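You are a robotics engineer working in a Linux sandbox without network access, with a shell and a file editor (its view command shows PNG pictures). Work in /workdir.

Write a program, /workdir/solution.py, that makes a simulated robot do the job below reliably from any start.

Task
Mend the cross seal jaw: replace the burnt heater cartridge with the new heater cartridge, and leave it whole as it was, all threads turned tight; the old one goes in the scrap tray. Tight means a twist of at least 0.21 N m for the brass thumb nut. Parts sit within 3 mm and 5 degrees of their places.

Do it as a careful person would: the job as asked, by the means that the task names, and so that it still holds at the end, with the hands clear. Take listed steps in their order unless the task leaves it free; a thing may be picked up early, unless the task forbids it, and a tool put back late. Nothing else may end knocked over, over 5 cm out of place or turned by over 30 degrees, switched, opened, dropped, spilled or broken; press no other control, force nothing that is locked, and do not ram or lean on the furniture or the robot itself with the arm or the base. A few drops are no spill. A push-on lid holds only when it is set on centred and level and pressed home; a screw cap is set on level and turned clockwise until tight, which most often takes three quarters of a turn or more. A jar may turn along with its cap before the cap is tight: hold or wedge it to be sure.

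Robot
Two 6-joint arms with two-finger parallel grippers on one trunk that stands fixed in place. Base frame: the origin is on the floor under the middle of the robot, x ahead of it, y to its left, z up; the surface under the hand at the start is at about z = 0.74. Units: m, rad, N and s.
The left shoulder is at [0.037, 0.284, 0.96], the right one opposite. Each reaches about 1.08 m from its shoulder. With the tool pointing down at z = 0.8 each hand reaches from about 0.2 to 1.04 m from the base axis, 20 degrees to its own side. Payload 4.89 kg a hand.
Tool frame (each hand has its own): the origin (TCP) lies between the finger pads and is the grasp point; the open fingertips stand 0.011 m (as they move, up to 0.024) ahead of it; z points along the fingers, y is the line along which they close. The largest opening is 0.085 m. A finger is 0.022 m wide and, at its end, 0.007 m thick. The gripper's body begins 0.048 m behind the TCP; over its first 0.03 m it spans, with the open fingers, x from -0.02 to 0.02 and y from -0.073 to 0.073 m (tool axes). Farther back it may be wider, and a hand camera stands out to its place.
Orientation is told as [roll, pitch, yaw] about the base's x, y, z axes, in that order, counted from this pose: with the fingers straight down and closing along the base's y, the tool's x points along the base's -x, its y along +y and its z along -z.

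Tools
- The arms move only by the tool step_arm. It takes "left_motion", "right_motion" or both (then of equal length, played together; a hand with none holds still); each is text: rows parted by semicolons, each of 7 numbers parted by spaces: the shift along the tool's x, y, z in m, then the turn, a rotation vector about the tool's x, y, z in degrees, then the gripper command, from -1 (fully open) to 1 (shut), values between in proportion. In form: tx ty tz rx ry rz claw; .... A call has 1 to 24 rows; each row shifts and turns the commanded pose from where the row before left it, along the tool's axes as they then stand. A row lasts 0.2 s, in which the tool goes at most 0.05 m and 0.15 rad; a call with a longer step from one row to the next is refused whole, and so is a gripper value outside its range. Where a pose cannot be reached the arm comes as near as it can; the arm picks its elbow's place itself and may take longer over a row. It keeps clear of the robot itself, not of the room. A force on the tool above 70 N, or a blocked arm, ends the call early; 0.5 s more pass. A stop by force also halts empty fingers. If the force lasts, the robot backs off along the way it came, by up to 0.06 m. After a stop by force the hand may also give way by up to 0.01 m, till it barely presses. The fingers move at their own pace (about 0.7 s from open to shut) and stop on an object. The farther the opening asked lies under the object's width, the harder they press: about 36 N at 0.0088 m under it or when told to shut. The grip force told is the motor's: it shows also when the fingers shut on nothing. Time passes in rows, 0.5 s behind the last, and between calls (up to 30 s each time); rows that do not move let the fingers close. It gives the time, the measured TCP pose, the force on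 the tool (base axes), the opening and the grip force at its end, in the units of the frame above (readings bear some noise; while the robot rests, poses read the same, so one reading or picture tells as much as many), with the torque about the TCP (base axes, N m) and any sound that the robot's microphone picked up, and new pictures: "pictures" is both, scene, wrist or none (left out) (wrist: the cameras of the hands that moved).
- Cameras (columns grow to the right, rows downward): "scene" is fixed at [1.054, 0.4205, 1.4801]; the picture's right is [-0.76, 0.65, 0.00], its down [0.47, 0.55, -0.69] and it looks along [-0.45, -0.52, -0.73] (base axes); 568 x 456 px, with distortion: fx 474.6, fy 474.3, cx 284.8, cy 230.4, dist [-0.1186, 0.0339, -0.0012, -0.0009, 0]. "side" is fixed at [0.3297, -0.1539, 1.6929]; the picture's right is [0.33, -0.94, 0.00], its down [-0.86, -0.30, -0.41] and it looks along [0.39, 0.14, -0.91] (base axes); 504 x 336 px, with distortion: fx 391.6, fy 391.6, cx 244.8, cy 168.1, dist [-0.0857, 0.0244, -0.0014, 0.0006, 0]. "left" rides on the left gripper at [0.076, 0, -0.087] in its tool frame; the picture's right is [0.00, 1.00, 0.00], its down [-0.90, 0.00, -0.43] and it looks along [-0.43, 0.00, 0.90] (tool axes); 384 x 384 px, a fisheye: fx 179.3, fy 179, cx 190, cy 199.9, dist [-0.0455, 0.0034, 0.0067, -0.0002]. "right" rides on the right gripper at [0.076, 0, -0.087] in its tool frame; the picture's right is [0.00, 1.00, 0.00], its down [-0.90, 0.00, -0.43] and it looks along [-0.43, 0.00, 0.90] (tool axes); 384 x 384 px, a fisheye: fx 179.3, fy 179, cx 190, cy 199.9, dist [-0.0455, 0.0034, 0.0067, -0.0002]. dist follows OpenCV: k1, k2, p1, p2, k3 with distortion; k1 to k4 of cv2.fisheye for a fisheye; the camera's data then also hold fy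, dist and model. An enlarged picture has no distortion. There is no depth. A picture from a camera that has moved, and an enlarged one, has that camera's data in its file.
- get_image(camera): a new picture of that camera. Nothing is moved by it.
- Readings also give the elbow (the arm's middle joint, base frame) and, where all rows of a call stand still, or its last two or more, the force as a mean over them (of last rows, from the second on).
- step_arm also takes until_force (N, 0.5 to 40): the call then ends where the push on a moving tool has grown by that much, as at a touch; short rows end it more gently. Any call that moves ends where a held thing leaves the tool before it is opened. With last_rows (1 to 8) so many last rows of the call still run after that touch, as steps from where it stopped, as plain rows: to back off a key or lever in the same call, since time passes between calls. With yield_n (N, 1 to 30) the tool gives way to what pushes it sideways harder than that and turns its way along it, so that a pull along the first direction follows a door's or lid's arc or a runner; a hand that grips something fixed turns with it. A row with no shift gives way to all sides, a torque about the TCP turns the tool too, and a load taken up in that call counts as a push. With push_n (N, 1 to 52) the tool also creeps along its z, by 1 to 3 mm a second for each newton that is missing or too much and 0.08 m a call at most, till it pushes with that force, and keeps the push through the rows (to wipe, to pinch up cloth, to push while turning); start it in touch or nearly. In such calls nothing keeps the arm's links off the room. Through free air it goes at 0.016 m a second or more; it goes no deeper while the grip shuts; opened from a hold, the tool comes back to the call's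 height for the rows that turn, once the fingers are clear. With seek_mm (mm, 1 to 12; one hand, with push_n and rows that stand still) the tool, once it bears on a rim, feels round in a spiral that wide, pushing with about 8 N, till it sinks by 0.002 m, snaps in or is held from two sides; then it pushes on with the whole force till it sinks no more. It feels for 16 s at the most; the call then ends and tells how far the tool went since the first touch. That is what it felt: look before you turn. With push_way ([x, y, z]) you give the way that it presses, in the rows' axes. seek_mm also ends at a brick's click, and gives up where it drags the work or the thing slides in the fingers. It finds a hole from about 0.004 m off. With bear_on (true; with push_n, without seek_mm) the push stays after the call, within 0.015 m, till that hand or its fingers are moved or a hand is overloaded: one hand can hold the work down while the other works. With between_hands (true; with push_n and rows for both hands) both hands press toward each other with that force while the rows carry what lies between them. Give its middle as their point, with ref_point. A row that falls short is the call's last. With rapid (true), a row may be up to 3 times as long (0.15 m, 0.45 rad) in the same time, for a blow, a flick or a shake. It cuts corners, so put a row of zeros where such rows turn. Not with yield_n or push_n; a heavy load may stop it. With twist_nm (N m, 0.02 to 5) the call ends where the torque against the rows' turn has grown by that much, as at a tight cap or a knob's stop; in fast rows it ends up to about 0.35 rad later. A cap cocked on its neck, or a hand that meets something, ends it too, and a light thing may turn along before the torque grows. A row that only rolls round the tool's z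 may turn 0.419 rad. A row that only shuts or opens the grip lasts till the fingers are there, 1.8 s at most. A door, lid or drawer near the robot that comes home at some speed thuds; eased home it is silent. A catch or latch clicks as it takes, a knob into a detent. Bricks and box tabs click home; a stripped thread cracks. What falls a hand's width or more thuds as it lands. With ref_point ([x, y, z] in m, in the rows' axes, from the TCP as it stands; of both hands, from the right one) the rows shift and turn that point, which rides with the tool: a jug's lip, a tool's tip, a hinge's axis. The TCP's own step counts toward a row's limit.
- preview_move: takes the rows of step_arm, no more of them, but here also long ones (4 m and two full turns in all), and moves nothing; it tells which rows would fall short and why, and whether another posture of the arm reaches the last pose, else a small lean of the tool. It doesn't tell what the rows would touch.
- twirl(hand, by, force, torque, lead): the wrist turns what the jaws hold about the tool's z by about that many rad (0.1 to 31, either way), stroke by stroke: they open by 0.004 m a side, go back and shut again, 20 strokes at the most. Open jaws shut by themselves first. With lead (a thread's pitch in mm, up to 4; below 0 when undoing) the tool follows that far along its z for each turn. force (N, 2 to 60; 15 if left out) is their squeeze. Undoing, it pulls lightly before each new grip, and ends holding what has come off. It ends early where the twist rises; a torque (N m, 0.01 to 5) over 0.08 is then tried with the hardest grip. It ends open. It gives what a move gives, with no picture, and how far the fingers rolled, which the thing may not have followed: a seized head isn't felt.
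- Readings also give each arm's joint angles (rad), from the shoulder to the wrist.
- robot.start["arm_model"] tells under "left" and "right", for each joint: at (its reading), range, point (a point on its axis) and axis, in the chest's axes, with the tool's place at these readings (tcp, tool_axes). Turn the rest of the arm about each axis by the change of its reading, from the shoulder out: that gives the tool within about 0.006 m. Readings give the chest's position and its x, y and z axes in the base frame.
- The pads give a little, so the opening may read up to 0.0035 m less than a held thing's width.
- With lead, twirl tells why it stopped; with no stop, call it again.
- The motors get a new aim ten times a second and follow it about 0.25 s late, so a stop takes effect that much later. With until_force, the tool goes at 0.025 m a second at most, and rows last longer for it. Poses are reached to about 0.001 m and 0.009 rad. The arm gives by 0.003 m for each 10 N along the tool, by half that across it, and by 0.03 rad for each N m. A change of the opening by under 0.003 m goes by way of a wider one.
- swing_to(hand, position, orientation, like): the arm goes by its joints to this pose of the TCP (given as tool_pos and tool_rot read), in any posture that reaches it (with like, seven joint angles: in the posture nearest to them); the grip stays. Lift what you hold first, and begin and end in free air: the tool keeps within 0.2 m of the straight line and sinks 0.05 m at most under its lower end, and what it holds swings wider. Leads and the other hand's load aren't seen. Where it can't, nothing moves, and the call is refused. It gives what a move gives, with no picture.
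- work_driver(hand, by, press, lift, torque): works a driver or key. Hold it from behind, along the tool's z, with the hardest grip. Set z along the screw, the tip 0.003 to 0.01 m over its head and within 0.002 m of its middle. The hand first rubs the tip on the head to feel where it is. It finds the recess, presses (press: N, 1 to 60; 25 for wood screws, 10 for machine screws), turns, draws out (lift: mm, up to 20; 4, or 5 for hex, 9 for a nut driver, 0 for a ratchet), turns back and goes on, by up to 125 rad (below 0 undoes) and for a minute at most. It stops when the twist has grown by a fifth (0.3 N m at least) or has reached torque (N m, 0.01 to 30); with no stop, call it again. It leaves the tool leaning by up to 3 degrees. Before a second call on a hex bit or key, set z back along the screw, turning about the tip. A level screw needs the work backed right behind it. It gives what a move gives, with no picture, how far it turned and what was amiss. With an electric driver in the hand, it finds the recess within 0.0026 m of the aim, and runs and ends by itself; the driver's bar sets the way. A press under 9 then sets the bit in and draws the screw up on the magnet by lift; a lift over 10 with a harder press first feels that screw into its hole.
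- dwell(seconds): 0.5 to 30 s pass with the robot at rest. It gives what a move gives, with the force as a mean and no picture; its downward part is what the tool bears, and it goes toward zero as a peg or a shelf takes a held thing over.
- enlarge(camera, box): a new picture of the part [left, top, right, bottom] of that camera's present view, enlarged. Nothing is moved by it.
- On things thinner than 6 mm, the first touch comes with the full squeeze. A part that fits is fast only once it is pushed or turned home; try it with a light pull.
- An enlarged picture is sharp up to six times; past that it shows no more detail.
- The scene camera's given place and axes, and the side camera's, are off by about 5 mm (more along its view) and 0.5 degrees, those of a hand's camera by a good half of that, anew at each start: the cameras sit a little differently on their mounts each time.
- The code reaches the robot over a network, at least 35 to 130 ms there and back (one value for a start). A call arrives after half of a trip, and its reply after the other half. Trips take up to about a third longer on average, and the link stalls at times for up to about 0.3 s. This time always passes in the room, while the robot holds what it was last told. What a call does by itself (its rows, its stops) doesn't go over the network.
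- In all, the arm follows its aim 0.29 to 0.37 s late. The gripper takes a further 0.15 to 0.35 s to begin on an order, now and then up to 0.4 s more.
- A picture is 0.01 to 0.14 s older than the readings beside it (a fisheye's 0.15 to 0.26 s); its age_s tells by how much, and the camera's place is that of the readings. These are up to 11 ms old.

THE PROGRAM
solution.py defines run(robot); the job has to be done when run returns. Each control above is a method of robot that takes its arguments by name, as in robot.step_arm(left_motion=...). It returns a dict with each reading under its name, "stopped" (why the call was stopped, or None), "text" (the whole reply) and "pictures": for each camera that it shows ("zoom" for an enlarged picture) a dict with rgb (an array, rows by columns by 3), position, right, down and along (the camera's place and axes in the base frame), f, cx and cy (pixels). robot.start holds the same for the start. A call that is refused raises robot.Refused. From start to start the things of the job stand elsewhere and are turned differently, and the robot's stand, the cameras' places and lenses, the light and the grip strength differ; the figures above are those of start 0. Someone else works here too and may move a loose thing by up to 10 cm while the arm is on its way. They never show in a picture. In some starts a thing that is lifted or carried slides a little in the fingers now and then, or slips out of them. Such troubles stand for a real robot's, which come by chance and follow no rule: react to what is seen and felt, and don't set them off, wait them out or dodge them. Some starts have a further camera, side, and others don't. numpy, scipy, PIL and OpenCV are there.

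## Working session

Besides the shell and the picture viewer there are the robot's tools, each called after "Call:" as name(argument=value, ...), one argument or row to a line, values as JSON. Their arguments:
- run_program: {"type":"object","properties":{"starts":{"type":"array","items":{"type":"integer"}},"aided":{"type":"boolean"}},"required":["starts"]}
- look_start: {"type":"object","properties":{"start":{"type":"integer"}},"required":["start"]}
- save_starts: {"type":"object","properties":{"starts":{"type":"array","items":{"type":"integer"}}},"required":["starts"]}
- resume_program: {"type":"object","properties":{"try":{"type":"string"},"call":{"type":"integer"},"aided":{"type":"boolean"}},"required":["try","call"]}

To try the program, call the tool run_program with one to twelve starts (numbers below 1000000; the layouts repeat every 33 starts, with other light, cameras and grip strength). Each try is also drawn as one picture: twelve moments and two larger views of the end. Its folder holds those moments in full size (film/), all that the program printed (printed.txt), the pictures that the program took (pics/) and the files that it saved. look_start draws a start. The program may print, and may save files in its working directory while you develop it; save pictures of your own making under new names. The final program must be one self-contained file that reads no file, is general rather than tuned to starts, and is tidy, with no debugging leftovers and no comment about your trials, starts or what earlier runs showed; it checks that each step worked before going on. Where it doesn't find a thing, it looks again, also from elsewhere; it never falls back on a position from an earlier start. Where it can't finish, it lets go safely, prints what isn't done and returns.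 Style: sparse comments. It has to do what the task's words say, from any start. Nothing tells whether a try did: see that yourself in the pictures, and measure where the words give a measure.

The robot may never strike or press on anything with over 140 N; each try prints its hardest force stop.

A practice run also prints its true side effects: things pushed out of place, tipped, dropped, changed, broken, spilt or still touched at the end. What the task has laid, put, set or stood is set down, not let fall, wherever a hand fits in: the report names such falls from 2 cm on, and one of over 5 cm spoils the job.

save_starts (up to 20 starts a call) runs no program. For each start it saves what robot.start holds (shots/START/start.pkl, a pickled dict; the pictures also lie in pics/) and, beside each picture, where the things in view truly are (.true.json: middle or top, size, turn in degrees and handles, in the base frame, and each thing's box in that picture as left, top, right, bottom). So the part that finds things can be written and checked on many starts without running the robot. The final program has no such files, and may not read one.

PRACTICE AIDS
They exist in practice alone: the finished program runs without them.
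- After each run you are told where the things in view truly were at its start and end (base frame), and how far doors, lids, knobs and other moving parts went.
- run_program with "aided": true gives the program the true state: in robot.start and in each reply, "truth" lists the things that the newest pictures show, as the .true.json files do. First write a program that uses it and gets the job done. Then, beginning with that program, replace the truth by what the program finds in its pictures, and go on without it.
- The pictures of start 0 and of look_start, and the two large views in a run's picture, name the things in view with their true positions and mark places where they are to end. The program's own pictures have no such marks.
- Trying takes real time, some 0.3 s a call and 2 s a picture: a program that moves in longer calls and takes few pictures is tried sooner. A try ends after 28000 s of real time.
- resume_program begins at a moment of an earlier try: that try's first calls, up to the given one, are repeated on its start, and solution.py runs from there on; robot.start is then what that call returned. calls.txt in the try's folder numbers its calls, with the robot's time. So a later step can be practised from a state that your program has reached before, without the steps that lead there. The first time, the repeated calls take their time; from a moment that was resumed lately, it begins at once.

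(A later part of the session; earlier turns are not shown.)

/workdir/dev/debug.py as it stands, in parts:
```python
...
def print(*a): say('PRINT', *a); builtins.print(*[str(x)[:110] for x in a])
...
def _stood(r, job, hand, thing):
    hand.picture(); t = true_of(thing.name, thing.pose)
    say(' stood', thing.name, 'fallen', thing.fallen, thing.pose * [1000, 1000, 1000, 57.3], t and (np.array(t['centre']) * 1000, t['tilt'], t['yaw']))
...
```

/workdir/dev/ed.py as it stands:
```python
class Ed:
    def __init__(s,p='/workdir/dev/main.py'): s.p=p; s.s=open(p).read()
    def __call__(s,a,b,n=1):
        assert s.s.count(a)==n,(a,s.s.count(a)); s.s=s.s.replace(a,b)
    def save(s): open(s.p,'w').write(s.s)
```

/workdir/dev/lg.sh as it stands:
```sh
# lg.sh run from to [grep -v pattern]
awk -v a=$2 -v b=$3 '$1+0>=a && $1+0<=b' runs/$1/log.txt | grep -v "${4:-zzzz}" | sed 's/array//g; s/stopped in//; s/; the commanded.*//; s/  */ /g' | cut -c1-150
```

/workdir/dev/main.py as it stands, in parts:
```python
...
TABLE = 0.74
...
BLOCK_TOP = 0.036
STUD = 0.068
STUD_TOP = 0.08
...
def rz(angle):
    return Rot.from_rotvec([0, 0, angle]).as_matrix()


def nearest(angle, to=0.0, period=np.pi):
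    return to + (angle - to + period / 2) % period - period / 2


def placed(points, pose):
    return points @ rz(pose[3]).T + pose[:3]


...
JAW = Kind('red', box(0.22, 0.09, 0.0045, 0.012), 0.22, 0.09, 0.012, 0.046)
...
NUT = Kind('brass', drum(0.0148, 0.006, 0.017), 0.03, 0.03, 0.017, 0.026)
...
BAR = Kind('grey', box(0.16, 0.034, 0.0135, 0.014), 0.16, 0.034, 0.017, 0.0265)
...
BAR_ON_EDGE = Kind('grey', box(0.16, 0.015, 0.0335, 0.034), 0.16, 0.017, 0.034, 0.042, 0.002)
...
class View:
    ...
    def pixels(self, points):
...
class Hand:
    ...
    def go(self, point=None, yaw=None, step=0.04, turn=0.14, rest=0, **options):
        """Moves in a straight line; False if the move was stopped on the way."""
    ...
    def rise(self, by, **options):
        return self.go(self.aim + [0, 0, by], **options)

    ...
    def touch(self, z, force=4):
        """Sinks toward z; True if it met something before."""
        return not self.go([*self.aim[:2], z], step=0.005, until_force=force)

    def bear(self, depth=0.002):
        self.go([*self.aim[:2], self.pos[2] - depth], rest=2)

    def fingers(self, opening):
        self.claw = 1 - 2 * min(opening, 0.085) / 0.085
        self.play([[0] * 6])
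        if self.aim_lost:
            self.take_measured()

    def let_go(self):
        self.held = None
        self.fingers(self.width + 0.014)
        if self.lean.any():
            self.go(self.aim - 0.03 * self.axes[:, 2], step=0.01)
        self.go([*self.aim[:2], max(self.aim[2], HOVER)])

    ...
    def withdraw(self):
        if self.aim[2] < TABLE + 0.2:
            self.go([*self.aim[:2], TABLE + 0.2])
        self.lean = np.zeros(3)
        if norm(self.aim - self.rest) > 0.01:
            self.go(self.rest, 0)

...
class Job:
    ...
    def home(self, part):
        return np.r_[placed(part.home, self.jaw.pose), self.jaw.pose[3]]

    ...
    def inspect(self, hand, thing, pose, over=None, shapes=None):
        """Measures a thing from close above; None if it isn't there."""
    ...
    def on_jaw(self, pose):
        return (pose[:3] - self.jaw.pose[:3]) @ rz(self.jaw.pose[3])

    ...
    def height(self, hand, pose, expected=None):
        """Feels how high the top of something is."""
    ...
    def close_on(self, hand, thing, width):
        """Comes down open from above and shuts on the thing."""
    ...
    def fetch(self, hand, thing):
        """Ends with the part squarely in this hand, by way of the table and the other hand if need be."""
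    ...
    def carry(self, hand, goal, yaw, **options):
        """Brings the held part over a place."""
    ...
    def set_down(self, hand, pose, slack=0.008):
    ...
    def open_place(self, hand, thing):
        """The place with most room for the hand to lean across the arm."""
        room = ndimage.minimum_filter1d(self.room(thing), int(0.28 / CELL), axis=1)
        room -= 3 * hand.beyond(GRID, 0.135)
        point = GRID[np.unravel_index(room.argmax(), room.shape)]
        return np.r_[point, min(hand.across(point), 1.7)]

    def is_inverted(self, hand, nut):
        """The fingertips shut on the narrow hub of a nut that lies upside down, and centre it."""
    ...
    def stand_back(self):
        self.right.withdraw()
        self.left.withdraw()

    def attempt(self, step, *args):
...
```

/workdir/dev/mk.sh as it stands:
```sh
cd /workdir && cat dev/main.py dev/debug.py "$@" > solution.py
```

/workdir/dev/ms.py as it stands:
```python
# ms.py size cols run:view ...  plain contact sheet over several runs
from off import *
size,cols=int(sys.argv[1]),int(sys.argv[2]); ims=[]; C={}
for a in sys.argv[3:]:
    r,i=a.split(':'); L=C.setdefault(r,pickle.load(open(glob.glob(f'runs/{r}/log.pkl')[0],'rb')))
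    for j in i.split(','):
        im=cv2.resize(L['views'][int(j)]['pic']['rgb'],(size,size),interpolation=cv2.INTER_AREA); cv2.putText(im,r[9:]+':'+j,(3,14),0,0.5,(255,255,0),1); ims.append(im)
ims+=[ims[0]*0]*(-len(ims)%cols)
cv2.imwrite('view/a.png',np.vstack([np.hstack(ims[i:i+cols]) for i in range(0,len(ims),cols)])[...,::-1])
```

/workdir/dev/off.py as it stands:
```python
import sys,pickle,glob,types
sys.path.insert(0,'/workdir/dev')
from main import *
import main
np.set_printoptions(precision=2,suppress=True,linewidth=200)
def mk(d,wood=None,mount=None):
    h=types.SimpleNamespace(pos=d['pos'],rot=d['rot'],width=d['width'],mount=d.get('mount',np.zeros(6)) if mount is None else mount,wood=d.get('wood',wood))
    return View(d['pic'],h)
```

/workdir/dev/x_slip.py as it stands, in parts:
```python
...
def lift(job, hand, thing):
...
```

View /workdir/view/a.png

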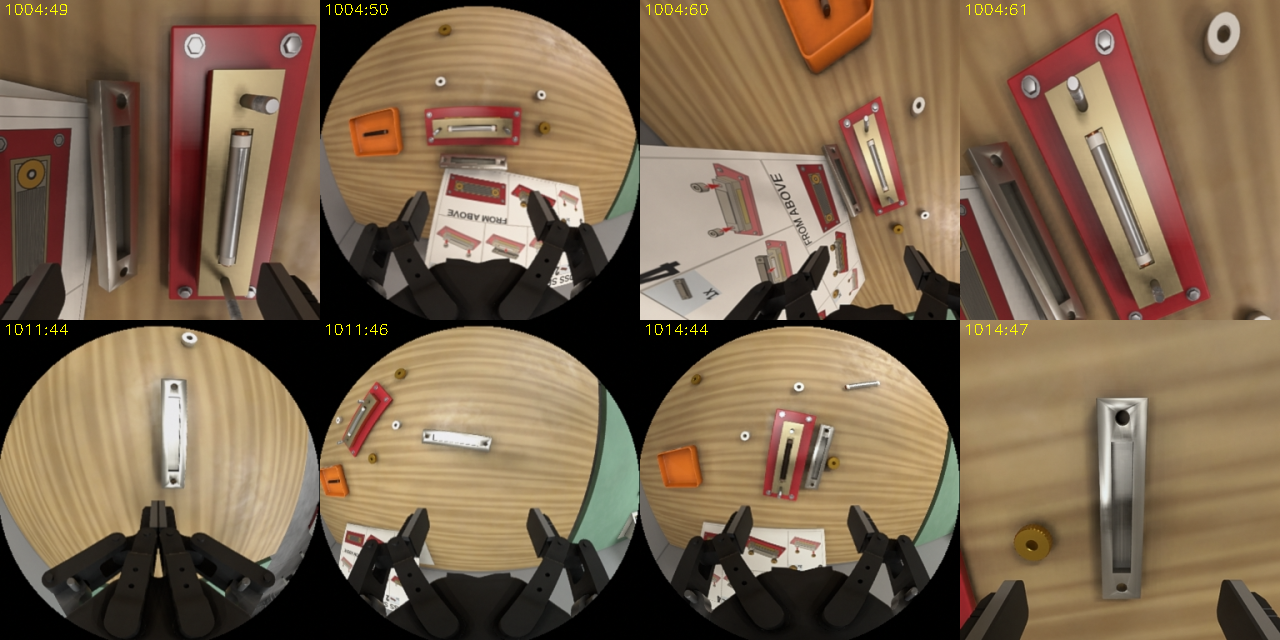

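```bash
cd /workdir; sh dev/lg.sh 034_start1011 486 680 "shut\|MOVED" | head -24; echo; sh dev/lg.sh 034_start1014 603 900 "shut\|MOVED"| grep "tap\|stood\|felt\|nudg"; echo;  sh dev/lg.sh 034_start1007 595 900 "shut\|MOVED" | cut -c1-130 | head -36
```

```text
 486.2 PRINT the crimp bar slipped out of the fingers; trying again
 488.1 see v29 jaw (0.664 0.045 -50) q 0.99 moved 0.5 err [0.3 0.4] 0.1 tilt 0 
 496.3 tap 0.7840 -0.0 F [-0.6 0.2 -0.3]
 504.8 tap 0.7841 +0.1 F [-0.7 -0.8 -0.4]
 506.7 see v30 crimp bar (0.721 0.064 -59) q 0.09 moved 4.3 err [ 1.7 -21. ] -10.4 tilt 90 REJECTED
 518.1 see v32 crimp bar (0.738 0.076 -49) q 0.85 moved 0.3 err [-0.6 0.1] -0.4 tilt 90 
 520.8 see v33 crimp bar (0.738 0.076 -49) q 0.89 moved 0.1 err [-0.4 0.2] -0.4 tilt 90 
 542.0 lifted crimp bar w 0.0168 off [ 0.7 -0. 29.4] in hand [ 0.7 0.3 11.9] tilt 90
 551.6 down True (0.815 0.155)
 553.3 see v34 crimp bar (0.815 0.156 -49) q 0.98 moved 0.4 err [-1. -0.4] -0.3 tilt 90 
 563.2 tap 0.7738 None F [-0.4 -0.3 0.8]
 565.7 see v35 crimp bar (0.815 0.156 -49) q 0.97 moved 0.4 err [-0.8 -0.8] -0.3 tilt 90 
 577.6 lifted crimp bar w 0.0167 off [ 0.6 -0. 27. ] in hand [ 0.9 0.1 25.9] tilt 90
 583.5 SLID crimp bar [ 0.8 -0.5 25.6] -> [ 0.7 -0.4 25.7] tilt 58 w 0.0167
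 590.8 down True (0.825 0.370)
 590.8 stood crimp bar fallen True [805. 370.2 736. 86.3] (([808., 368., 757.]), 90, 95.0)
 594.7 see v37 crimp bar (0.809 0.369 94) q 0.89 moved 3.9 err [-1.1 -0.7] -0.7 tilt 90 
 605.2 tap 0.7740 None F [-0.6 0.8 0. ]
 607.9 see v38 crimp bar (0.809 0.369 94) q 0.92 moved 0.2 err [-1. -0.6] -0.6 tilt 90 
 619.4 lifted crimp bar w 0.0168 off [-0.4 0. 26.1] in hand [ 0.9 -0.3 24.9] tilt 90
 622.2 SLID crimp bar [ 1.3 0.1 25. ] -> [ 1.2 -0.3 24.8] tilt 59 w 0.0168
 629.5 down True (0.825 0.370)
 629.5 stood crimp bar fallen True [806.2 372.1 736. 86.3] (([782., 373., 748.]), 180, 80.0)
 633.1 see v40 crimp bar (0.793 0.373 88) q 0.24 moved 13.5 err [ -0.3 -10.7] 8.4 tilt 180 REJECTED

 660.5 tap 0.7512 None F [0.1 0.2 0. ]
 660.5 stood crimp bar fallen False [840.1 334.8 740. -12.5] (([840., 335., 748.]), 180, -12.0)
 808.0 tap 0.7844 +0.4 F [ 0.9 0.7 -0.1]
 816.8 tap 0.7846 +0.6 F [0.3 0.4 1.4]
 846.1 tap 0.7842 +0.2 F [-0.8 -0.3 1. ]
 854.9 tap 0.7844 +0.4 F [-1.6 -0.4 0.1]
 869.2 tap 0.7511 None F [-0.6 0.5 0.6]
 869.2 stood crimp bar fallen False [840.5 337. 740. -12.9] (([840., 337., 748.]), 180, -13.0)
 896.4 tap 0.7843 +0.3 F [-0.4 -0.4 0.7]

 603.4 STOP row 5 (left hand): the held thing left the tool
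 605.0 PRINT the crimp bar slipped out of the fingers; trying again
 607.6 see v37 jaw (0.780 0.026 89) q 0.97 moved 0.6 err [0.1 0.2] 0.1 tilt 0 
 616.9 tap 0.7842 +0.2 F [0.1 0. 0.7]
 626.4 tap 0.7844 +0.4 F [-0.8 -0.3 0.1]
 629.0 see v38 crimp bar (0.606 0.054 92) q 0.97 moved 7.5 err [0. 0.1] -0.2 tilt 0 
 632.4 see v39 crimp bar (0.606 0.054 92) q 0.98 moved 0.3 err [-0.1 -0.1] -0.3 tilt 0 
 646.5 tap 0.7570 None F [-0.5 -0.6 -0.1]
 646.5 stood crimp bar fallen False [606.1 54.1 740. 92.7] (([606., 54., 748.]), 0, -87.0)
 652.1 see v41 crimp bar (0.606 0.054 92) q 0.97 moved 0.4 err [-0.4 0.2] -0.3 tilt 0 
 665.0 lifted crimp bar w 0.0339 off [ 0.3 0. 26.7] in hand [ 1.4 -0.2 18.6] tilt 0
 671.5 INJECT crimp bar over [-35.9 11.9] (([-34.5, 40.3, 31. ]), 90)
 673.2 PRINT the crimp bar slipped out of the fingers; trying again
 675.0 see v43 jaw (0.780 0.026 89) q 0.72 moved 0.4 err [-0.2 0. ] 0.1 tilt 0 
 684.8 tap 0.7841 +0.1 F [0.5 0.4 0.2]
 693.6 tap 0.7844 +0.4 F [-0.2 -0.4 0.8]
 699.2 see v44 crimp bar (0.768 -0.005 -102) q 0.21 moved 4.4 err [ 1. 29.] -23.4 tilt 90 REJECTED
 711.9 see v46 crimp bar (0.731 -0.009 -78) q 0.33 moved 10.5 err [ 0.1 -7.6] 0.1 tilt 90 REJECTED
 716.4 see v47 crimp bar (0.779 0.054 -88) q 0.39 moved 3.7 err [61.7 40.3] -9.0 tilt 90 REJECTED
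 730.7 see v49 crimp bar (0.751 -0.034 -77) q 0.24 moved 15.6 err [-27.6 6.2] 1.1 tilt 90 REJECTED
 746.3 see v51 crimp bar (0.778 0.017 -90) q 0.35 moved 3.0 err [24.7 39.1] -11.2 tilt 90 REJECTED
 762.8 see v53 crimp bar (0.673 0.089 -81) q 0.00 moved 1.2 err [ 97. -65.] -2.2 tilt 90 REJECTED
 779.4 see v55 crimp bar (0.782 -0.007 -90) q 0.41 moved 8.9 err [ 1.2 42.6] -11.1 tilt 90 REJECTED
 813.5 tap 0.7880 None F [-0.5 0.3 0. ]
 813.5 felt crimp bar [741.8 -7.5 771. -78. ] {'name': 'ribbed crimp bar', 'centre': [0.739, -0.008, 0.771], 'size': [0.16, 0.034,
 832.6 lifted crimp bar w 0.0166 off [-1.8 -0. 29. ] in hand [-1.9 -0.1 28.6] tilt 90
 842.6 down True (0.585 0.020)
 844.4 see v59 crimp bar (0.587 0.021 68) q 0.96 moved 0.4 err [-0.4 -0.8] -0.4 tilt 90 
 855.2 tap 0.7739 None F [ 0.6 -0.8 0. ]
 858.0 see v60 crimp bar (0.587 0.021 68) q 0.94 moved 0.3 err [-0.5 -0.5] -0.3 tilt 90 
 871.3 lifted crimp bar w 0.0168 off [ 0.9 -0. 26.9] in hand [ 1.5 -0.4 25.9] tilt 90
 875.8 SLID crimp bar [ 1.8 0.2 25.6] -> [ 1.4 -0.5 25.4] tilt 50 w 0.0168
 885.0 down True (0.620 0.375)
 885.0 stood crimp bar fallen True [602.8 375.9 736. 85.4] (([615., 375., 748.]), 0, -94.0)
 887.7 see v62 crimp bar (0.614 0.375 85) q 0.96 moved 11.4 err [0.1 0.8] -0.7 tilt 0 
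 890.5 see v63 crimp bar (0.614 0.375 85) q 0.97 moved 0.1 err [0. 0.8] -0.6 tilt 0 
```

```bash
cd /workdir/dev; cat > /tmp/e.py <<'E'
from ed import Ed
rep=Ed()
rep('''TWIST = 0.35
''','''TWIST = 0.35
BACK, FORTH, ASIDE = np.array([[0, -0.48, 0], [0, 1.09, 0], [0.8, 0, 0]])
''')
a=rep.s.index('    def stand_up(self'); b=rep.s.index('    # Fitting')
rep.s=rep.s[:a]+'''    def stand_on_end(self, hand):
        """Stands the held bar on its far end and takes a new grip for the second half of the turn."""
        bar, hand.lean = hand.held, FORTH
        hand.go([*hand.aim[:2], TABLE + 0.26], step=0.01)
        hand.go([*hand.aim[:2], TABLE + 0.18])
        hand.touch(TABLE + 0.13, 3)
        hand.bear(0.001)
        hand.held, hand.lean = None, BACK
        hand.fingers(BAR.width + 0.008)
        hand.go(hand.aim + 0.018 * (hand.axes[:, 2] + rz(hand.yaw) @ Rot.from_rotvec(BACK).apply([0, 0, 1])))
        hand.fingers(0)
        hand.held = bar
        hand.rise(0.04)

    def stand_up(self, hand, thing):
        """Turns the part on if it is not upright: the hand grips it, leans over and sets it down."""
        place, shape = self.open_place(hand, thing), thing.kind
        excess = self.height(hand, thing.pose) - TABLE - shape.height
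        if excess > 0.003:
            pose, shape = self.inspect(hand, thing, thing.pose, shapes=[thing.on_edge]), thing.on_edge
            thing.pose = (thing.pose if pose is None else pose) + [0, 0, shape.grip - thing.kind.grip, 0]
        elif shape is BAR and excess < -0.003 or shape is NUT and self.is_inverted(hand, thing):
            self.grasp(hand, thing, shape.width)
            self.set_down(hand, place, np.inf)
            thing.pose[:3] = placed(np.array([-0.062 * (shape is BAR), 0, 0]), thing.pose)
            hand.lean = BACK
        else:
            thing.fallen = False
            return
        self.grasp(hand, thing, shape.width)
        self.carry(hand, place, place[3])
        if shape is BAR:
            self.stand_on_end(hand)
        hand.lean = ASIDE if shape is BAR_ON_EDGE else FORTH
        hand.go()
        self.set_down(hand, place - [0, 0, 0.004, 0], np.inf)

'''+rep.s[b:]
rep('''    def is_fast(self, hand):''','''    def grasp(self, hand, thing, width):
        hand.go(yaw=nearest(thing.pose[3], hand.yaw))
        self.close_on(hand, thing, width)
        self.lift(hand, thing)

    def is_fast(self, hand):''')
rep('''            top = self.height(hand, self.clear_of_block(pose))
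            if top > TABLE + 0.008:
''','''            top = self.height(hand, self.clear_of_block(pose))
            if top > self.ground(self.clear_of_block(pose)) + 0.008:
''')
rep('''    def clear_of_block(self, pose):''','''    def ground(self, pose):
        """How high the shut fingers come to rest at a place if nothing loose lies there."""
        x, y, _ = self.on_jaw(pose)
        levels = [(0, np.inf, np.inf, 0), (0, JAW.length, JAW.width, JAW.height), (0, 0.18, 0.04, BLOCK_TOP)]
        levels += [(side * STUD, 0.008, 0.008, STUD_TOP) for side in (-1, 1)]
        levels += [(p.home[0], p.kind.length, p.kind.width, p.home[2] + p.kind.height) for p in self.parts if p.fitted]
        return TABLE + max(top for middle, length, width, top in levels
                           if abs(x - middle) < length / 2 + 0.011 and abs(y) < width / 2 + 0.007)

    def clear_of_block(self, pose):''')
rep.save()
E
PYTHONPATH=.:$PYTHONPATH python3 /tmp/e.py; cat > x_bar.py <<'E'

def _run(robot):
    job = Job(robot); h = job.left; bar = job.bar
    job.attempt(job.find_tray); job.attempt(job.survey)
    for thing in (*job.nuts, *job.bushes, bar): job.attempt(job.take_off, thing)
    def flip():
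        job.fetch(h, bar); place = job.open_place(h, bar)
        job.set_down(h, place, np.inf); bar.pose[:3] = placed(np.array([-0.062, 0, 0]), bar.pose); h.lean = BACK
        job.grasp(h, bar, BAR.width); job.carry(h, place, place[3]); job.stand_on_end(h); h.lean = FORTH; h.go()
        job.set_down(h, place - [0, 0, 0.004, 0], np.inf)
        bar.fallen = True; _stood(None, job, h, bar)
    job.attempt(flip)
    job.attempt(job.take_off, bar); _stood(None, job, h, bar)
    job.stand_back()
E
sh mk.sh dev/x_bar.py
```

```text
(no output)
```

Call:
run_program(
  starts=[998,1011],
  aided=true,
)

```text
start 998: the program ran to its end; ended at 1080 s after 659 calls; force stops 0; side effects: none; picture: runs/035_start998/film.png
truly, at the start (base frame, m): spare jaw block middle [0.633, 0.138, 0.78], turned -74.0 degrees; new heater cartridge middle [0.761, 0.178, 0.746], turned -93.0 degrees; ribbed crimp bar middle [0.633, 0.138, 0.784], turned -74.0 degrees; ceramic bush middle [0.614, 0.203, 0.798], turned -74.0 degrees; ceramic bush middle [0.651, 0.072, 0.798], turned -74.0 degrees; brass thumb nut middle [0.614, 0.203, 0.814], turned -74.0 degrees; brass thumb nut middle [0.651, 0.072, 0.814], turned -74.0 degrees; scrap tray top [0.745, -0.2, 0.744], turned -90.0 degrees; scrap tray middle [0.745, -0.2, 0.756], turned -90.0 degrees
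truly, at the end (base frame, m): spare jaw block middle [0.632, 0.138, 0.78], turned -74.0 degrees; new heater cartridge middle [0.761, 0.178, 0.746], turned -93.0 degrees; ribbed crimp bar middle [0.839, 0.403, 0.748], turned -91.0 degrees; ceramic bush middle [0.509, 0.184, 0.748], turned -74.0 degrees; ceramic bush middle [0.549, 0.04, 0.748], turned -74.0 degrees; brass thumb nut middle [0.58, 0.3, 0.748], turned 42.0 degrees; brass thumb nut middle [0.687, -0.024, 0.748], turned 52.0 degrees; burnt heater cartridge middle [0.632, 0.138, 0.779], turned -74.0 degrees; scrap tray top [0.745, -0.2, 0.744], turned -90.0 degrees; jaw leaflet middle [1.022, 0.11, 0.873], turned -98.0 degrees; scrap tray middle [0.745, -0.2, 0.756], turned -90.0 degrees
the crimp bar slipped out of the fingers; trying again
the crimp bar slipped out of the fingers; trying again
the crimp bar slipped out of the fingers; trying again
the crimp bar slipped out of the fingers; trying again
the crimp bar slipped out of the fingers; trying again
the crimp bar slipped out of the fingers; trying again
the crimp bar slipped out of the fingers; trying again
the crimp bar slipped out of the fingers; trying again
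the crimp bar slipped out of the fingers; trying again
the crimp bar slipped out of the fingers; trying again
CRASH <run_path>.Failed: it went wrong again and again

start 1011: the program ran to its end; ended at 1110 s after 660 calls; force stops 0; side effects: none; picture: runs/035_start1011/film.png
truly, at the start (base frame, m): spare jaw block middle [0.664, 0.045, 0.78], turned -51.0 degrees; new heater cartridge middle [0.911, 0.105, 0.746], turned 137.0 degrees; ribbed crimp bar middle [0.664, 0.045, 0.784], turned -51.0 degrees; ceramic bush middle [0.621, 0.098, 0.798], turned -51.0 degrees; ceramic bush middle [0.707, -0.007, 0.798], turned -51.0 degrees; brass thumb nut middle [0.621, 0.098, 0.814], turned -51.0 degrees; brass thumb nut middle [0.707, -0.007, 0.814], turned -51.0 degrees; scrap tray top [0.845, -0.2, 0.744], turned -90.0 degrees; scrap tray middle [0.845, -0.2, 0.756], turned -90.0 degrees
truly, at the end (base frame, m): spare jaw block middle [0.664, 0.045, 0.78], turned -51.0 degrees; new heater cartridge middle [0.911, 0.105, 0.746], turned 137.0 degrees; ribbed crimp bar middle [0.725, 0.343, 0.748], turned 87.0 degrees; ceramic bush middle [0.545, 0.025, 0.748], turned -51.0 degrees; ceramic bush middle [0.781, 0.07, 0.748], turned -51.0 degrees; brass thumb nut middle [0.559, 0.179, 0.748], turned 74.0 degrees; brass thumb nut middle [0.631, -0.08, 0.748], turned 79.0 degrees; burnt heater cartridge middle [0.664, 0.045, 0.778], turned -51.0 degrees; scrap tray top [0.845, -0.2, 0.744], turned -90.0 degrees
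the crimp bar slipped out of the fingers; trying again
the crimp bar slipped out of the fingers; trying again
the crimp bar slipped out of the fingers; trying again
the crimp bar slipped out of the fingers; trying again
the crimp bar slipped out of the fingers; trying again
the crimp bar slipped out of the fingers; trying again
the crimp bar slipped out of the fingers; trying again
the crimp bar slipped out of the fingers; trying again
the crimp bar slipped out of the fingers; trying again
the crimp bar slipped out of the fingers; trying again
CRASH <run_path>.Failed: it went wrong again and again
```

```bash
cd /workdir; sh dev/lg.sh 035_start998 370 520 | sed -n '/== flip/,$p' | head -22; sh dev/lg.sh 035_start1011 370 520 | sed -n '/== flip/,$p' | head -14
```

```text
(no output)
```

```bash
cd /workdir; for s in 998 1011; do sed -n '/== flip/,$p' runs/035_start$s/log.txt | head -24 | sed 's/array//g; s/stopped in//; s/; the commanded.*//; s/  */ /g' | cut -c1-150; done
```

```text
 333.0 == flip
 335.6 see v21 crimp bar (0.465 0.080 -74) q 0.99 moved 0.5 err [-0.1 0. ] 0.6 tilt 0 
 346.6 shut left [465.6 79.9 766.5] 0.034 [-0.3 0.1 0.6]
 348.2 lifted crimp bar w 0.034 off [ 0.3 -0. 26.5] in hand [ 0.5 0.2 18.2] tilt 0
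 354.2 MOVED ribbed crimp bar [465. 79. 851.] 89.0 -> [761. 339. 748.] 90.0 tilt 0 hand at 161 mm step_arm
 354.2 STOP row 13 (left hand): the held thing left the tool
 355.8 PRINT the crimp bar slipped out of the fingers; trying again
 357.9 see v22 crimp bar (0.839 0.410 89) q 0.00 moved 0.0 err [-71.3 -77.2] -0.5 tilt 0 REJECTED
 368.8 see v24 crimp bar (0.761 0.339 89) q 0.94 moved 1.2 err [0.4 0.4] -0.2 tilt 0 
 371.3 see v25 crimp bar (0.760 0.339 89) q 0.92 moved 0.4 err [0.4 0.7] -0.2 tilt 0 
 382.0 tap 0.7567 None F [0.6 0.1 0.4]
 382.0 stood crimp bar fallen False [760.3 338.6 740. 89.8] (([761., 339., 748.]), 0, 90.0)
 384.9 see v27 crimp bar (0.760 0.339 89) q 0.91 moved 0.1 err [0.5 0.6] -0.2 tilt 0 
 395.1 shut left [759.8 339. 766.5] 0.0338 [0.1 0.1 0.3]
 396.7 lifted crimp bar w 0.0338 off [ 0.5 -0. 26.5] in hand [ 0.1 0.3 17.8] tilt 0
 405.0 down True (0.840 0.410)
 418.6 shut left [839.4 335.8 765.7] 0.034 [-1.4 -0.8 7.2]
 422.8 MOVED ribbed crimp bar [840. 409. 749.] 89.0 -> [841. 398. 793.] 89.0 tilt 35 hand at 83 mm step_arm
 423.6 MOVED ribbed crimp bar [841. 398. 793.] 89.0 -> [841. 391. 803.] 89.0 tilt 46 hand at 85 mm step_arm
 423.6 SLID crimp bar [-29.8 -0.4 77.8] -> [-18.1 0.3 83.3] tilt 46 w 0.034
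 423.6 lifted crimp bar w 0.034 off [ 2.2 0. 27.9] in hand [-18.1 0.3 83.3] tilt 46
 424.7 MOVED ribbed crimp bar [841. 391. 803.] 89.0 -> [841. 463. 803.] 89.0 tilt 46 hand at 85 mm step_arm
 428.1 MOVED ribbed crimp bar [841. 463. 803.] 89.0 -> [840. 357. 932.] -90.0 tilt 120 hand at 84 mm step_arm
 428.1 SLID crimp bar [-18. 0.1 83.1] -> [-34.4 0.4 77. ] tilt 120 w 0.034
 341.4 == flip
 343.7 see v21 crimp bar (0.696 0.175 -50) q 0.96 moved 0.6 err [0.3 0.5] 0.1 tilt 0 
 356.5 shut left [696.1 175.3 766.7] 0.0339 [-0.5 0. 0.6]
 358.2 lifted crimp bar w 0.0339 off [-0.6 -0. 26.7] in hand [-0.4 0.2 18.4] tilt 0
 369.5 down True (0.755 0.360)
 383.7 shut left [749.2 290.4 765.6] 0.0341 [-0.1 0.8 1.5]
 387.8 MOVED ribbed crimp bar [755. 361. 748.] 85.0 -> [754. 350. 794.] 85.0 tilt 36 hand at 81 mm step_arm
 388.7 MOVED ribbed crimp bar [754. 350. 794.] 85.0 -> [753. 344. 804.] 85.0 tilt 46 hand at 83 mm step_arm
 388.7 SLID crimp bar [-27.6 -0. 76.3] -> [-18.2 0.1 80.6] tilt 46 w 0.0341
 388.7 lifted crimp bar w 0.0341 off [ 3.7 0. 27. ] in hand [-18.2 0.1 80.6] tilt 46
 389.8 MOVED ribbed crimp bar [753. 344. 804.] 85.0 -> [761. 413. 804.] 85.0 tilt 47 hand at 82 mm step_arm
 393.3 MOVED ribbed crimp bar [761. 413. 804.] 85.0 -> [751. 311. 935.] -95.0 tilt 121 hand at 81 mm step_arm
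 393.3 SLID crimp bar [-16.5 0. 80.8] -> [-33.3 -0.7 73.3] tilt 121 w 0.0341
 394.6 MOVED ribbed crimp bar [751. 311. 935.] -95.0 -> [753. 310. 855.] -95.0 tilt 121 hand at 81 mm step_arm
 397.3 MOVED ribbed crimp bar [753. 310. 855.] -95.0 -> [751. 310. 811.] -95.0 tilt 122 hand at 81 mm step_arm
 400.4 MOVED ribbed crimp bar [751. 310. 812.] -95.0 -> [754. 337. 748.] -95.0 tilt 180 hand at 129 mm step_arm
 407.6 PRINT the crimp bar slipped out of the fingers; trying again
 409.9 see v22 crimp bar (0.754 0.338 85) q 0.99 moved 2.7 err [-1. -0.1] 0.2 tilt 180 
 421.3 tap 0.7513 None F [-0.2 -0.1 0.4]
 430.8 shut left [754. 338.5 766.2] 0.034 [-0.8 0.2 0.2]
 432.5 lifted crimp bar w 0.034 off [ 0.6 -0. 26.2] in hand [ 1.1 0.5 18.1] tilt 180
 441.4 down True (0.755 0.360)
 457.2 shut left [750.6 287.4 765.7] 0.0338 [-0.5 -0.3 0.1]
 461.4 MOVED ribbed crimp bar [756. 359. 748.] -94.0 -> [756. 348. 793.] -95.0 tilt 142 hand at 82 mm step_arm
```

```bash
cd /workdir/dev; cat > /tmp/e.py <<'E'
from ed import Ed
rep=Ed()
a=rep.s.index('    def stand_on_end(self'); b=rep.s.index('    def stand_up(self')
rep.s=rep.s[:a]+'''    def swing_over(self, hand):
        """The bar hangs from its end and pivots in the fingers: it is swung past plumb and laid on its other face."""
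        bar, foot = hand.held, np.r_[hand.aim[:2], TABLE + 0.012]
        hand.go(foot + [0, 0, 0.19], step=0.01)
        hand.lean = FORTH
        hand.go()
        for angle in np.linspace(0, 1.4, 6):
            hand.go(foot + rz(hand.yaw) @ [0.17 * np.sin(angle), 0, 0.148 * np.cos(angle)], step=0.01, until_force=15)
        hand.touch(TABLE + 0.016, 8)
        bar.pose[:2] = hand.pos[:2] - 0.078 * rz(hand.yaw)[:2, 0]
        hand.let_go()

'''+rep.s[b:]
rep('''        self.carry(hand, place, place[3])
        if shape is BAR:
            self.stand_on_end(hand)
        hand.lean = ASIDE if shape is BAR_ON_EDGE else FORTH
        hand.go()
''','''        if shape is BAR:
            return self.swing_over(hand)
        self.carry(hand, place, place[3])
        hand.lean = ASIDE if shape is BAR_ON_EDGE else FORTH
''')
rep.save()
rep=Ed('/workdir/dev/x_bar.py')
rep('''job.carry(h, place, place[3]); job.stand_on_end(h); h.lean = FORTH; h.go()
        job.set_down(h, place - [0, 0, 0.004, 0], np.inf)''','''job.swing_over(h)''')
rep.save()
E
PYTHONPATH=.:$PYTHONPATH python3 /tmp/e.py; sh mk.sh dev/x_bar.py
```

```text
(no output)
```

Call:
run_program(
  starts=[998,1011],
  aided=true,
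)

```text
start 998: the program ran to its end; ended at 531 s after 314 calls; force stops 0; side effects: none; picture: runs/036_start998/film.png
truly, at the start (base frame, m): spare jaw block middle [0.633, 0.138, 0.78], turned -74.0 degrees; new heater cartridge middle [0.761, 0.178, 0.746], turned -93.0 degrees; ribbed crimp bar middle [0.633, 0.138, 0.784], turned -74.0 degrees; ceramic bush middle [0.614, 0.203, 0.798], turned -74.0 degrees; ceramic bush middle [0.651, 0.072, 0.798], turned -74.0 degrees; brass thumb nut middle [0.614, 0.203, 0.814], turned -74.0 degrees; brass thumb nut middle [0.651, 0.072, 0.814], turned -74.0 degrees; scrap tray top [0.745, -0.2, 0.744], turned -90.0 degrees; scrap tray middle [0.745, -0.2, 0.756], turned -90.0 degrees
truly, at the end (base frame, m): spare jaw block middle [0.633, 0.138, 0.78], turned -74.0 degrees; new heater cartridge middle [0.761, 0.178, 0.746], turned -93.0 degrees; ribbed crimp bar middle [0.841, 0.425, 0.748], turned 90.0 degrees; ceramic bush middle [0.51, 0.184, 0.748], turned -74.0 degrees; ceramic bush middle [0.55, 0.04, 0.748], turned -74.0 degrees; brass thumb nut middle [0.581, 0.301, 0.748], turned 43.0 degrees; brass thumb nut middle [0.686, -0.024, 0.748], turned 52.0 degrees; burnt heater cartridge middle [0.633, 0.138, 0.778], turned -74.0 degrees; scrap tray top [0.745, -0.2, 0.744], turned -90.0 degrees; scrap tray middle [0.745, -0.2, 0.756], turned -90.0 degrees

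start 1011: the program ran to its end; ended at 543 s after 312 calls; force stops 0; side effects: none; picture: runs/036_start1011/film.png
truly, at the start (base frame, m): spare jaw block middle [0.664, 0.045, 0.78], turned -51.0 degrees; new heater cartridge middle [0.911, 0.105, 0.746], turned 137.0 degrees; ribbed crimp bar middle [0.664, 0.045, 0.784], turned -51.0 degrees; ceramic bush middle [0.621, 0.098, 0.798], turned -51.0 degrees; ceramic bush middle [0.707, -0.007, 0.798], turned -51.0 degrees; brass thumb nut middle [0.621, 0.098, 0.814], turned -51.0 degrees; brass thumb nut middle [0.707, -0.007, 0.814], turned -51.0 degrees; scrap tray top [0.845, -0.2, 0.744], turned -90.0 degrees; scrap tray middle [0.845, -0.2, 0.756], turned -90.0 degrees
truly, at the end (base frame, m): spare jaw block middle [0.664, 0.045, 0.78], turned -51.0 degrees; new heater cartridge middle [0.911, 0.105, 0.746], turned 137.0 degrees; ribbed crimp bar middle [0.759, 0.375, 0.748], turned 85.0 degrees; ceramic bush middle [0.545, 0.024, 0.748], turned -51.0 degrees; ceramic bush middle [0.78, 0.07, 0.748], turned -51.0 degrees; brass thumb nut middle [0.56, 0.18, 0.748], turned 72.0 degrees; brass thumb nut middle [0.631, -0.08, 0.748], turned 80.0 degrees; burnt heater cartridge middle [0.664, 0.045, 0.778], turned -51.0 degrees; scrap tray top [0.845, -0.2, 0.744], turned -90.0 degrees
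```

```bash
cd /workdir; for s in 998 1011; do sed -n '/== flip/,$p' runs/036_start$s/log.txt | grep -v "MOVED\|shut\|lifted" | head -30 | sed 's/array//g; s/stopped in//; s/; the commanded.*//; s/  */ /g' | cut -c1-130; done
```

```text
 332.6 == flip
 334.2 see v21 crimp bar (0.465 0.081 -74) q 0.99 moved 0.5 err [-0.3 -0.7] -0.2 tilt 0 
 358.5 down True (0.840 0.410)
 378.3 SLID crimp bar [-26.6 -0. 76.3] -> [-14.6 0.3 81.8] tilt 47 w 0.0343
 380.6 SLID crimp bar [-14.6 0.3 81.8] -> [11.9 0.1 84.2] tilt 71 w 0.0343
 383.9 SLID crimp bar [11.9 0.1 84.2] -> [-22.1 0. 81.9] tilt 130 w 0.0343
 386.2 SLID crimp bar [-22.1 0. 81.9] -> [-28.3 0.1 79.4] tilt 125 w 0.0343
 393.8 SLID crimp bar [-28. 0.4 79.7] -> [-14.8 -0.3 86.1] tilt 138 w 0.0343
 396.1 SLID crimp bar [-14.8 -0.3 86.1] -> [ 4.7 -0.4 88.8] tilt 154 w 0.0343
 398.4 SLID crimp bar [ 4.7 -0.4 88.8] -> [24.7 -0.5 85.5] tilt 170 w 0.0343
 400.2 SLID crimp bar [24.7 -0.5 85.5] -> [32.2 0.4 82.4] tilt 177 w 0.0343
 404.1 stood crimp bar fallen True [840.4 429.9 740. 89.3] None
 404.1 == take_off crimp bar
 407.2 see v23 crimp bar (0.840 0.420 89) q 0.99 moved 9.8 
 409.5 see v24 crimp bar (0.840 0.420 89) q 0.99 moved 0.2 
 420.8 tap 0.7514 None F [ 1.2 0.9 -0.2]
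 440.3 down True (0.840 0.410)
 460.4 SLID crimp bar [-27.1 0.2 77.3] -> [-15.3 -0.4 81.8] tilt 131 w 0.034
 462.6 SLID crimp bar [-15.3 -0.4 81.8] -> [-0.1 0.3 83.6] tilt 117 w 0.034
 465.9 SLID crimp bar [-0.1 0.3 83.6] -> [-27.4 0.5 78.9] tilt 52 w 0.034
 468.3 SLID crimp bar [-27.4 0.5 78.9] -> [-36.9 0.3 74.6] tilt 61 w 0.034
 473.4 SLID crimp bar [-37. 0.1 74. ] -> [-33.3 -0.2 77. ] tilt 56 w 0.034
 475.8 SLID crimp bar [-33.3 -0.2 77. ] -> [-15.3 0.5 82.4] tilt 40 w 0.034
 478.2 SLID crimp bar [-15.3 0.5 82.4] -> [ 3. 0. 84.7] tilt 23 w 0.034
 480.5 SLID crimp bar [ 3. 0. 84.7] -> [20.5 -0.2 80.1] tilt 6 w 0.034
 482.3 SLID crimp bar [20.5 -0.2 80.1] -> [27.6 -0.3 77.5] tilt 0 w 0.034
 486.5 stood crimp bar fallen True [839.3 429.5 740. 89.3] (([840., 426., 748.]), 0, 90.0)
 489.7 see v26 crimp bar (0.839 0.426 89) q 0.99 moved 3.5 err [0. 0.7] -0.3 tilt 0 
 501.0 tap 0.7568 None F [ 0.1 -0.4 0.2]
 501.0 stood crimp bar fallen False [839.3 426. 740. 89.7] (([840., 426., 748.]), 0, 90.0)
 339.4 == flip
 341.7 see v21 crimp bar (0.696 0.175 -50) q 0.96 moved 0.7 err [-0.3 1.1] 0.1 tilt 0 
 367.2 down True (0.755 0.360)
 386.4 SLID crimp bar [-28.9 -0.1 78. ] -> [-16.7 -0.1 82.5] tilt 47 w 0.0336
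 388.6 SLID crimp bar [-16.7 -0.1 82.5] -> [ 1.8 -0.3 85.9] tilt 64 w 0.0336
 392.1 SLID crimp bar [ 1.8 -0.3 85.9] -> [-15.3 -0.1 83.8] tilt 138 w 0.0336
 404.6 SLID crimp bar [-15.9 0.2 83.8] -> [ 1.7 0.2 87. ] tilt 155 w 0.0336
 407.0 SLID crimp bar [ 1.7 0.2 87. ] -> [21.9 -0.3 84.2] tilt 172 w 0.0336
 408.7 SLID crimp bar [21.9 -0.3 84.2] -> [30.6 -0.1 80.9] tilt 179 w 0.0336
 412.6 stood crimp bar fallen True [755.8 376.8 740. 85.1] (([755., 369., 748.]), 180, -95.0)
 412.6 == take_off crimp bar
 415.8 see v23 crimp bar (0.755 0.370 84) q 0.99 moved 6.6 err [-1.3 -0.3] -0.1 tilt 180 
 418.4 see v24 crimp bar (0.756 0.370 84) q 0.99 moved 0.2 err [-1.4 -0.4] -0.1 tilt 180 
 429.5 tap 0.7512 None F [-1. 0.3 0.2]
 452.0 down True (0.755 0.360)
 472.4 SLID crimp bar [-26.6 -0.4 76.3] -> [-15.6 0.2 80.8] tilt 131 w 0.034
 474.7 SLID crimp bar [-15.6 0.2 80.8] -> [-5. -0.5 82.4] tilt 121 w 0.034
 478.1 SLID crimp bar [-5. -0.5 82.4] -> [-26.3 -0.1 77.8] tilt 52 w 0.034
 480.5 SLID crimp bar [-26.3 -0.1 77.8] -> [-37.2 -0.4 72.9] tilt 62 w 0.034
 485.6 SLID crimp bar [-36.4 -0.2 72.9] -> [-34. -0.5 74.8] tilt 58 w 0.034
 488.1 SLID crimp bar [-34. -0.5 74.8] -> [-16.3 -0.5 81.9] tilt 40 w 0.034
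 490.6 SLID crimp bar [-16.3 -0.5 81.9] -> [ 2.9 0.6 83.6] tilt 23 w 0.034
 492.9 SLID crimp bar [ 2.9 0.6 83.6] -> [21.1 0.7 80.1] tilt 6 w 0.034
 494.7 SLID crimp bar [21.1 0.7 80.1] -> [27.7 0.6 77.6] tilt 0 w 0.034
 498.6 stood crimp bar fallen True [760.2 377.5 740. 85.1] (([759., 374., 748.]), 0, 85.0)
 501.9 see v26 crimp bar (0.760 0.375 84) q 0.93 moved 2.4 err [-1.2 -0.6] -0.4 tilt 0 
 513.8 tap 0.7569 None F [-0.3 0.5 -0.3]
 513.8 stood crimp bar fallen False [759.7 375.1 740. 84.6] (([759., 374., 748.]), 0, 85.0)
 516.6 see v28 crimp bar (0.760 0.375 84) q 0.92 moved 0.1 err [-1.2 -0.6] -0.4 tilt 0 
 538.3 down True (0.760 0.375)
```

```bash
cd /workdir; grep -h "see.*new cartridge" runs/034_start996/log.txt runs/034_start1000/log.txt | cut -c1-60; python3 dev/ms.py 400 3 034_start1000:33,36,35 ; ls start0/pics; python3 - <<'E'
import json
d=json.load(open('/workdir/start0/pics/000_left.json')); print(list(d)[:20])
E
ls shots | head -3; python3 -c "
import json,glob
f=sorted(glob.glob('/workdir/shots/*/pics/*scene.true.json')+glob.glob('/workdir/shots/*/*scene.true.json'))[0]
print(json.dumps(json.load(open(f)))[:1800])"
```

```text
  63.2  see v14 new cartridge (0.979 -0.020 -14) q 0.00 move
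  71.6  see v15 new cartridge (0.787 0.079 83) q 0.00 moved 
  83.9  see v17 new cartridge (0.848 0.355 88) q 1.00 moved 
  85.9  see v18 new cartridge (0.848 0.354 88) q 1.00 moved 
 447.5  see v28 new cartridge (0.848 0.354 88) q 1.00 moved 
  65.9  see v14 new cartridge (0.833 0.206 43) q 1.00 moved 
  67.9  see v15 new cartridge (0.833 0.206 43) q 1.00 moved 
 557.7  see v33 new cartridge (0.833 0.206 43) q 1.00 moved 
 628.2  see v36 new cartridge (0.825 0.153 83) q 1.00 moved 
000_left.json
000_left.png
000_right.json
000_right.png
000_scene.json
000_scene.png
000_side.json
000_side.png
['position', 'right', 'down', 'along', 'f', 'cx', 'cy', 'fy', 'dist', 'model', 'age_s']
0
1
10
{"time_s": 0.0, "things": [{"name": "spare jaw block", "centre": [0.658, 0.058, 0.78], "size": [0.22, 0.09, 0.08], "yaw": -164.0, "tilt": 0, "foot_top_z": [0.74, 0.82], "box": [267, 235, 366, 338]}, {"name": "new heater cartridge", "centre": [0.725, 0.19, 0.746], "size": [0.1, 0.012, 0.012], "yaw": -22.0, "tilt": 0, "foot_top_z": [0.74, 0.752], "box": [316, 340, 371, 363]}, {"name": "ribbed crimp bar", "centre": [0.658, 0.058, 0.784], "size": [0.16, 0.034, 0.017], "yaw": -164.0, "tilt": 0, "foot_top_z": [0.776, 0.793], "box": [289, 241, 348, 309]}, {"name": "ceramic bush", "centre": [0.723, 0.077, 0.798], "size": [0.022, 0.022, 0.016], "yaw": -164.0, "tilt": 0, "foot_top_z": [0.79, 0.806], "box": [294, 292, 307, 300]}, {"name": "ceramic bush", "centre": [0.592, 0.04, 0.798], "size": [0.022, 0.022, 0.016], "yaw": -164.0, "tilt": 0, "foot_top_z": [0.79, 0.806], "box": [333, 242, 344, 250]}, {"name": "brass thumb nut", "centre": [0.723, 0.077, 0.814], "size": [0.03, 0.03, 0.017], "yaw": -164.0, "tilt": 0, "foot_top_z": [0.806, 0.823], "box": [293, 277, 310, 295]}, {"name": "brass thumb nut",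 "centre": [0.592, 0.04, 0.814], "size": [0.03, 0.03, 0.017], "yaw": -164.0, "tilt": 0, "foot_top_z": [0.806, 0.823], "box": [331, 230, 348, 244]}, {"name": "scrap tray", "top": [0.795, -0.2, 0.744], "size": [0.172, 0.112], "yaw": -90.0}, {"name": "scrap tray", "centre": [0.795, -0.2, 0.756], "size": [0.18, 0.12, 0.032], "yaw": -90.0, "tilt": 0, "foot_top_z": [0.74, 0.772], "box": [137, 200, 232, 283]}]}
```

View /workdir/view/a.png

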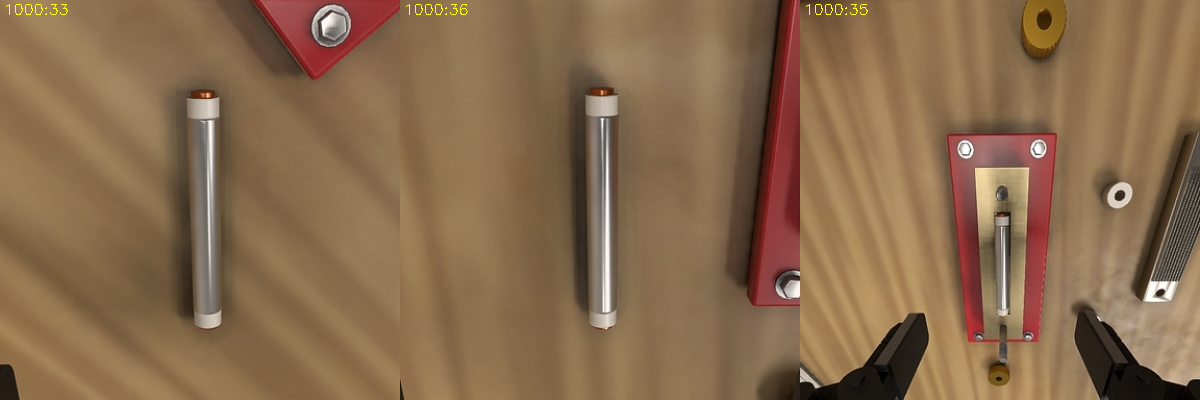

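```bash
cd /workdir; ls view | head -40; cat > dev/x_leaf.py <<'E'

def _run(robot):
    job = Job(robot); h = job.left
    job.right.withdraw()
    h.go([0.70, -0.02, 1.05], 0); h.lean = np.array([0, -0.75, 0]); h.go([0.80, -0.02, 0.98], rest=4)
    p = robot.get_image(camera='left')['pictures']['left']; cv2.imwrite('full.png', p['rgb'][..., ::-1])
    v = View(p, h); uv = v.pixels(np.array([[1.02, -0.025, 0.873]]))[0]
    ims = []
    for dy in (-45, 45):
        row = []
        for dx in (-50, 50):
            c = uv + [dx, dy]
            row.append(robot.enlarge(camera='left', box=[int(max(0, x)) for x in (*c - 55, *c + 55)])['pictures']['zoom']['rgb'])
        ims.append(np.hstack([cv2.resize(r, (560, 560)) for r in row]))
    cv2.imwrite('leaf.png', np.vstack(ims)[..., ::-1])
E
sh dev/mk.sh dev/x_leaf.py
```

```text
a.png
b.png
scenes0.png
scenes12.png
scenes24.png
```

Call:
run_program(
  starts=[0],
  aided=true,
)

```text
start 0: the program ran to its end; ended at 7 s after 8 calls; force stops 0; side effects: none; picture: runs/037_start0/film.png
truly, at the start (base frame, m): spare jaw block middle [0.658, 0.058, 0.78], turned -164.0 degrees; new heater cartridge middle [0.725, 0.19, 0.746], turned -22.0 degrees; ribbed crimp bar middle [0.658, 0.058, 0.784], turned -164.0 degrees; ceramic bush middle [0.723, 0.077, 0.798], turned -164.0 degrees; ceramic bush middle [0.592, 0.04, 0.798], turned -164.0 degrees; brass thumb nut middle [0.723, 0.077, 0.814], turned -164.0 degrees; brass thumb nut middle [0.592, 0.04, 0.814], turned -164.0 degrees; scrap tray top [0.795, -0.2, 0.744], turned -90.0 degrees; scrap tray middle [0.795, -0.2, 0.756], turned -90.0 degrees
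truly, at the end (base frame, m): spare jaw block middle [0.658, 0.058, 0.78], turned -164.0 degrees; new heater cartridge middle [0.725, 0.19, 0.746], turned -22.0 degrees; ribbed crimp bar middle [0.658, 0.058, 0.784], turned -164.0 degrees; ceramic bush middle [0.723, 0.077, 0.798], turned -164.0 degrees; ceramic bush middle [0.592, 0.04, 0.798], turned -164.0 degrees; brass thumb nut middle [0.723, 0.077, 0.814], turned -164.0 degrees; brass thumb nut middle [0.592, 0.04, 0.814], turned -164.0 degrees; scrap tray top [0.795, -0.2, 0.744], turned -90.0 degrees; jaw leaflet middle [1.02, -0.025, 0.873], turned -88.0 degrees; scrap tray middle [0.795, -0.2, 0.756], turned -90.0 degrees
```

```bash
cd /workdir; python3 -c "
import cv2,glob
f=sorted(glob.glob('runs/*_start0/leaf.png'))[-1]; im=cv2.imread(f); cv2.imwrite('view/a.png',cv2.resize(im[::-1,::-1],(1000,1000),interpolation=cv2.INTER_AREA))"
```

```text
(no output)
```

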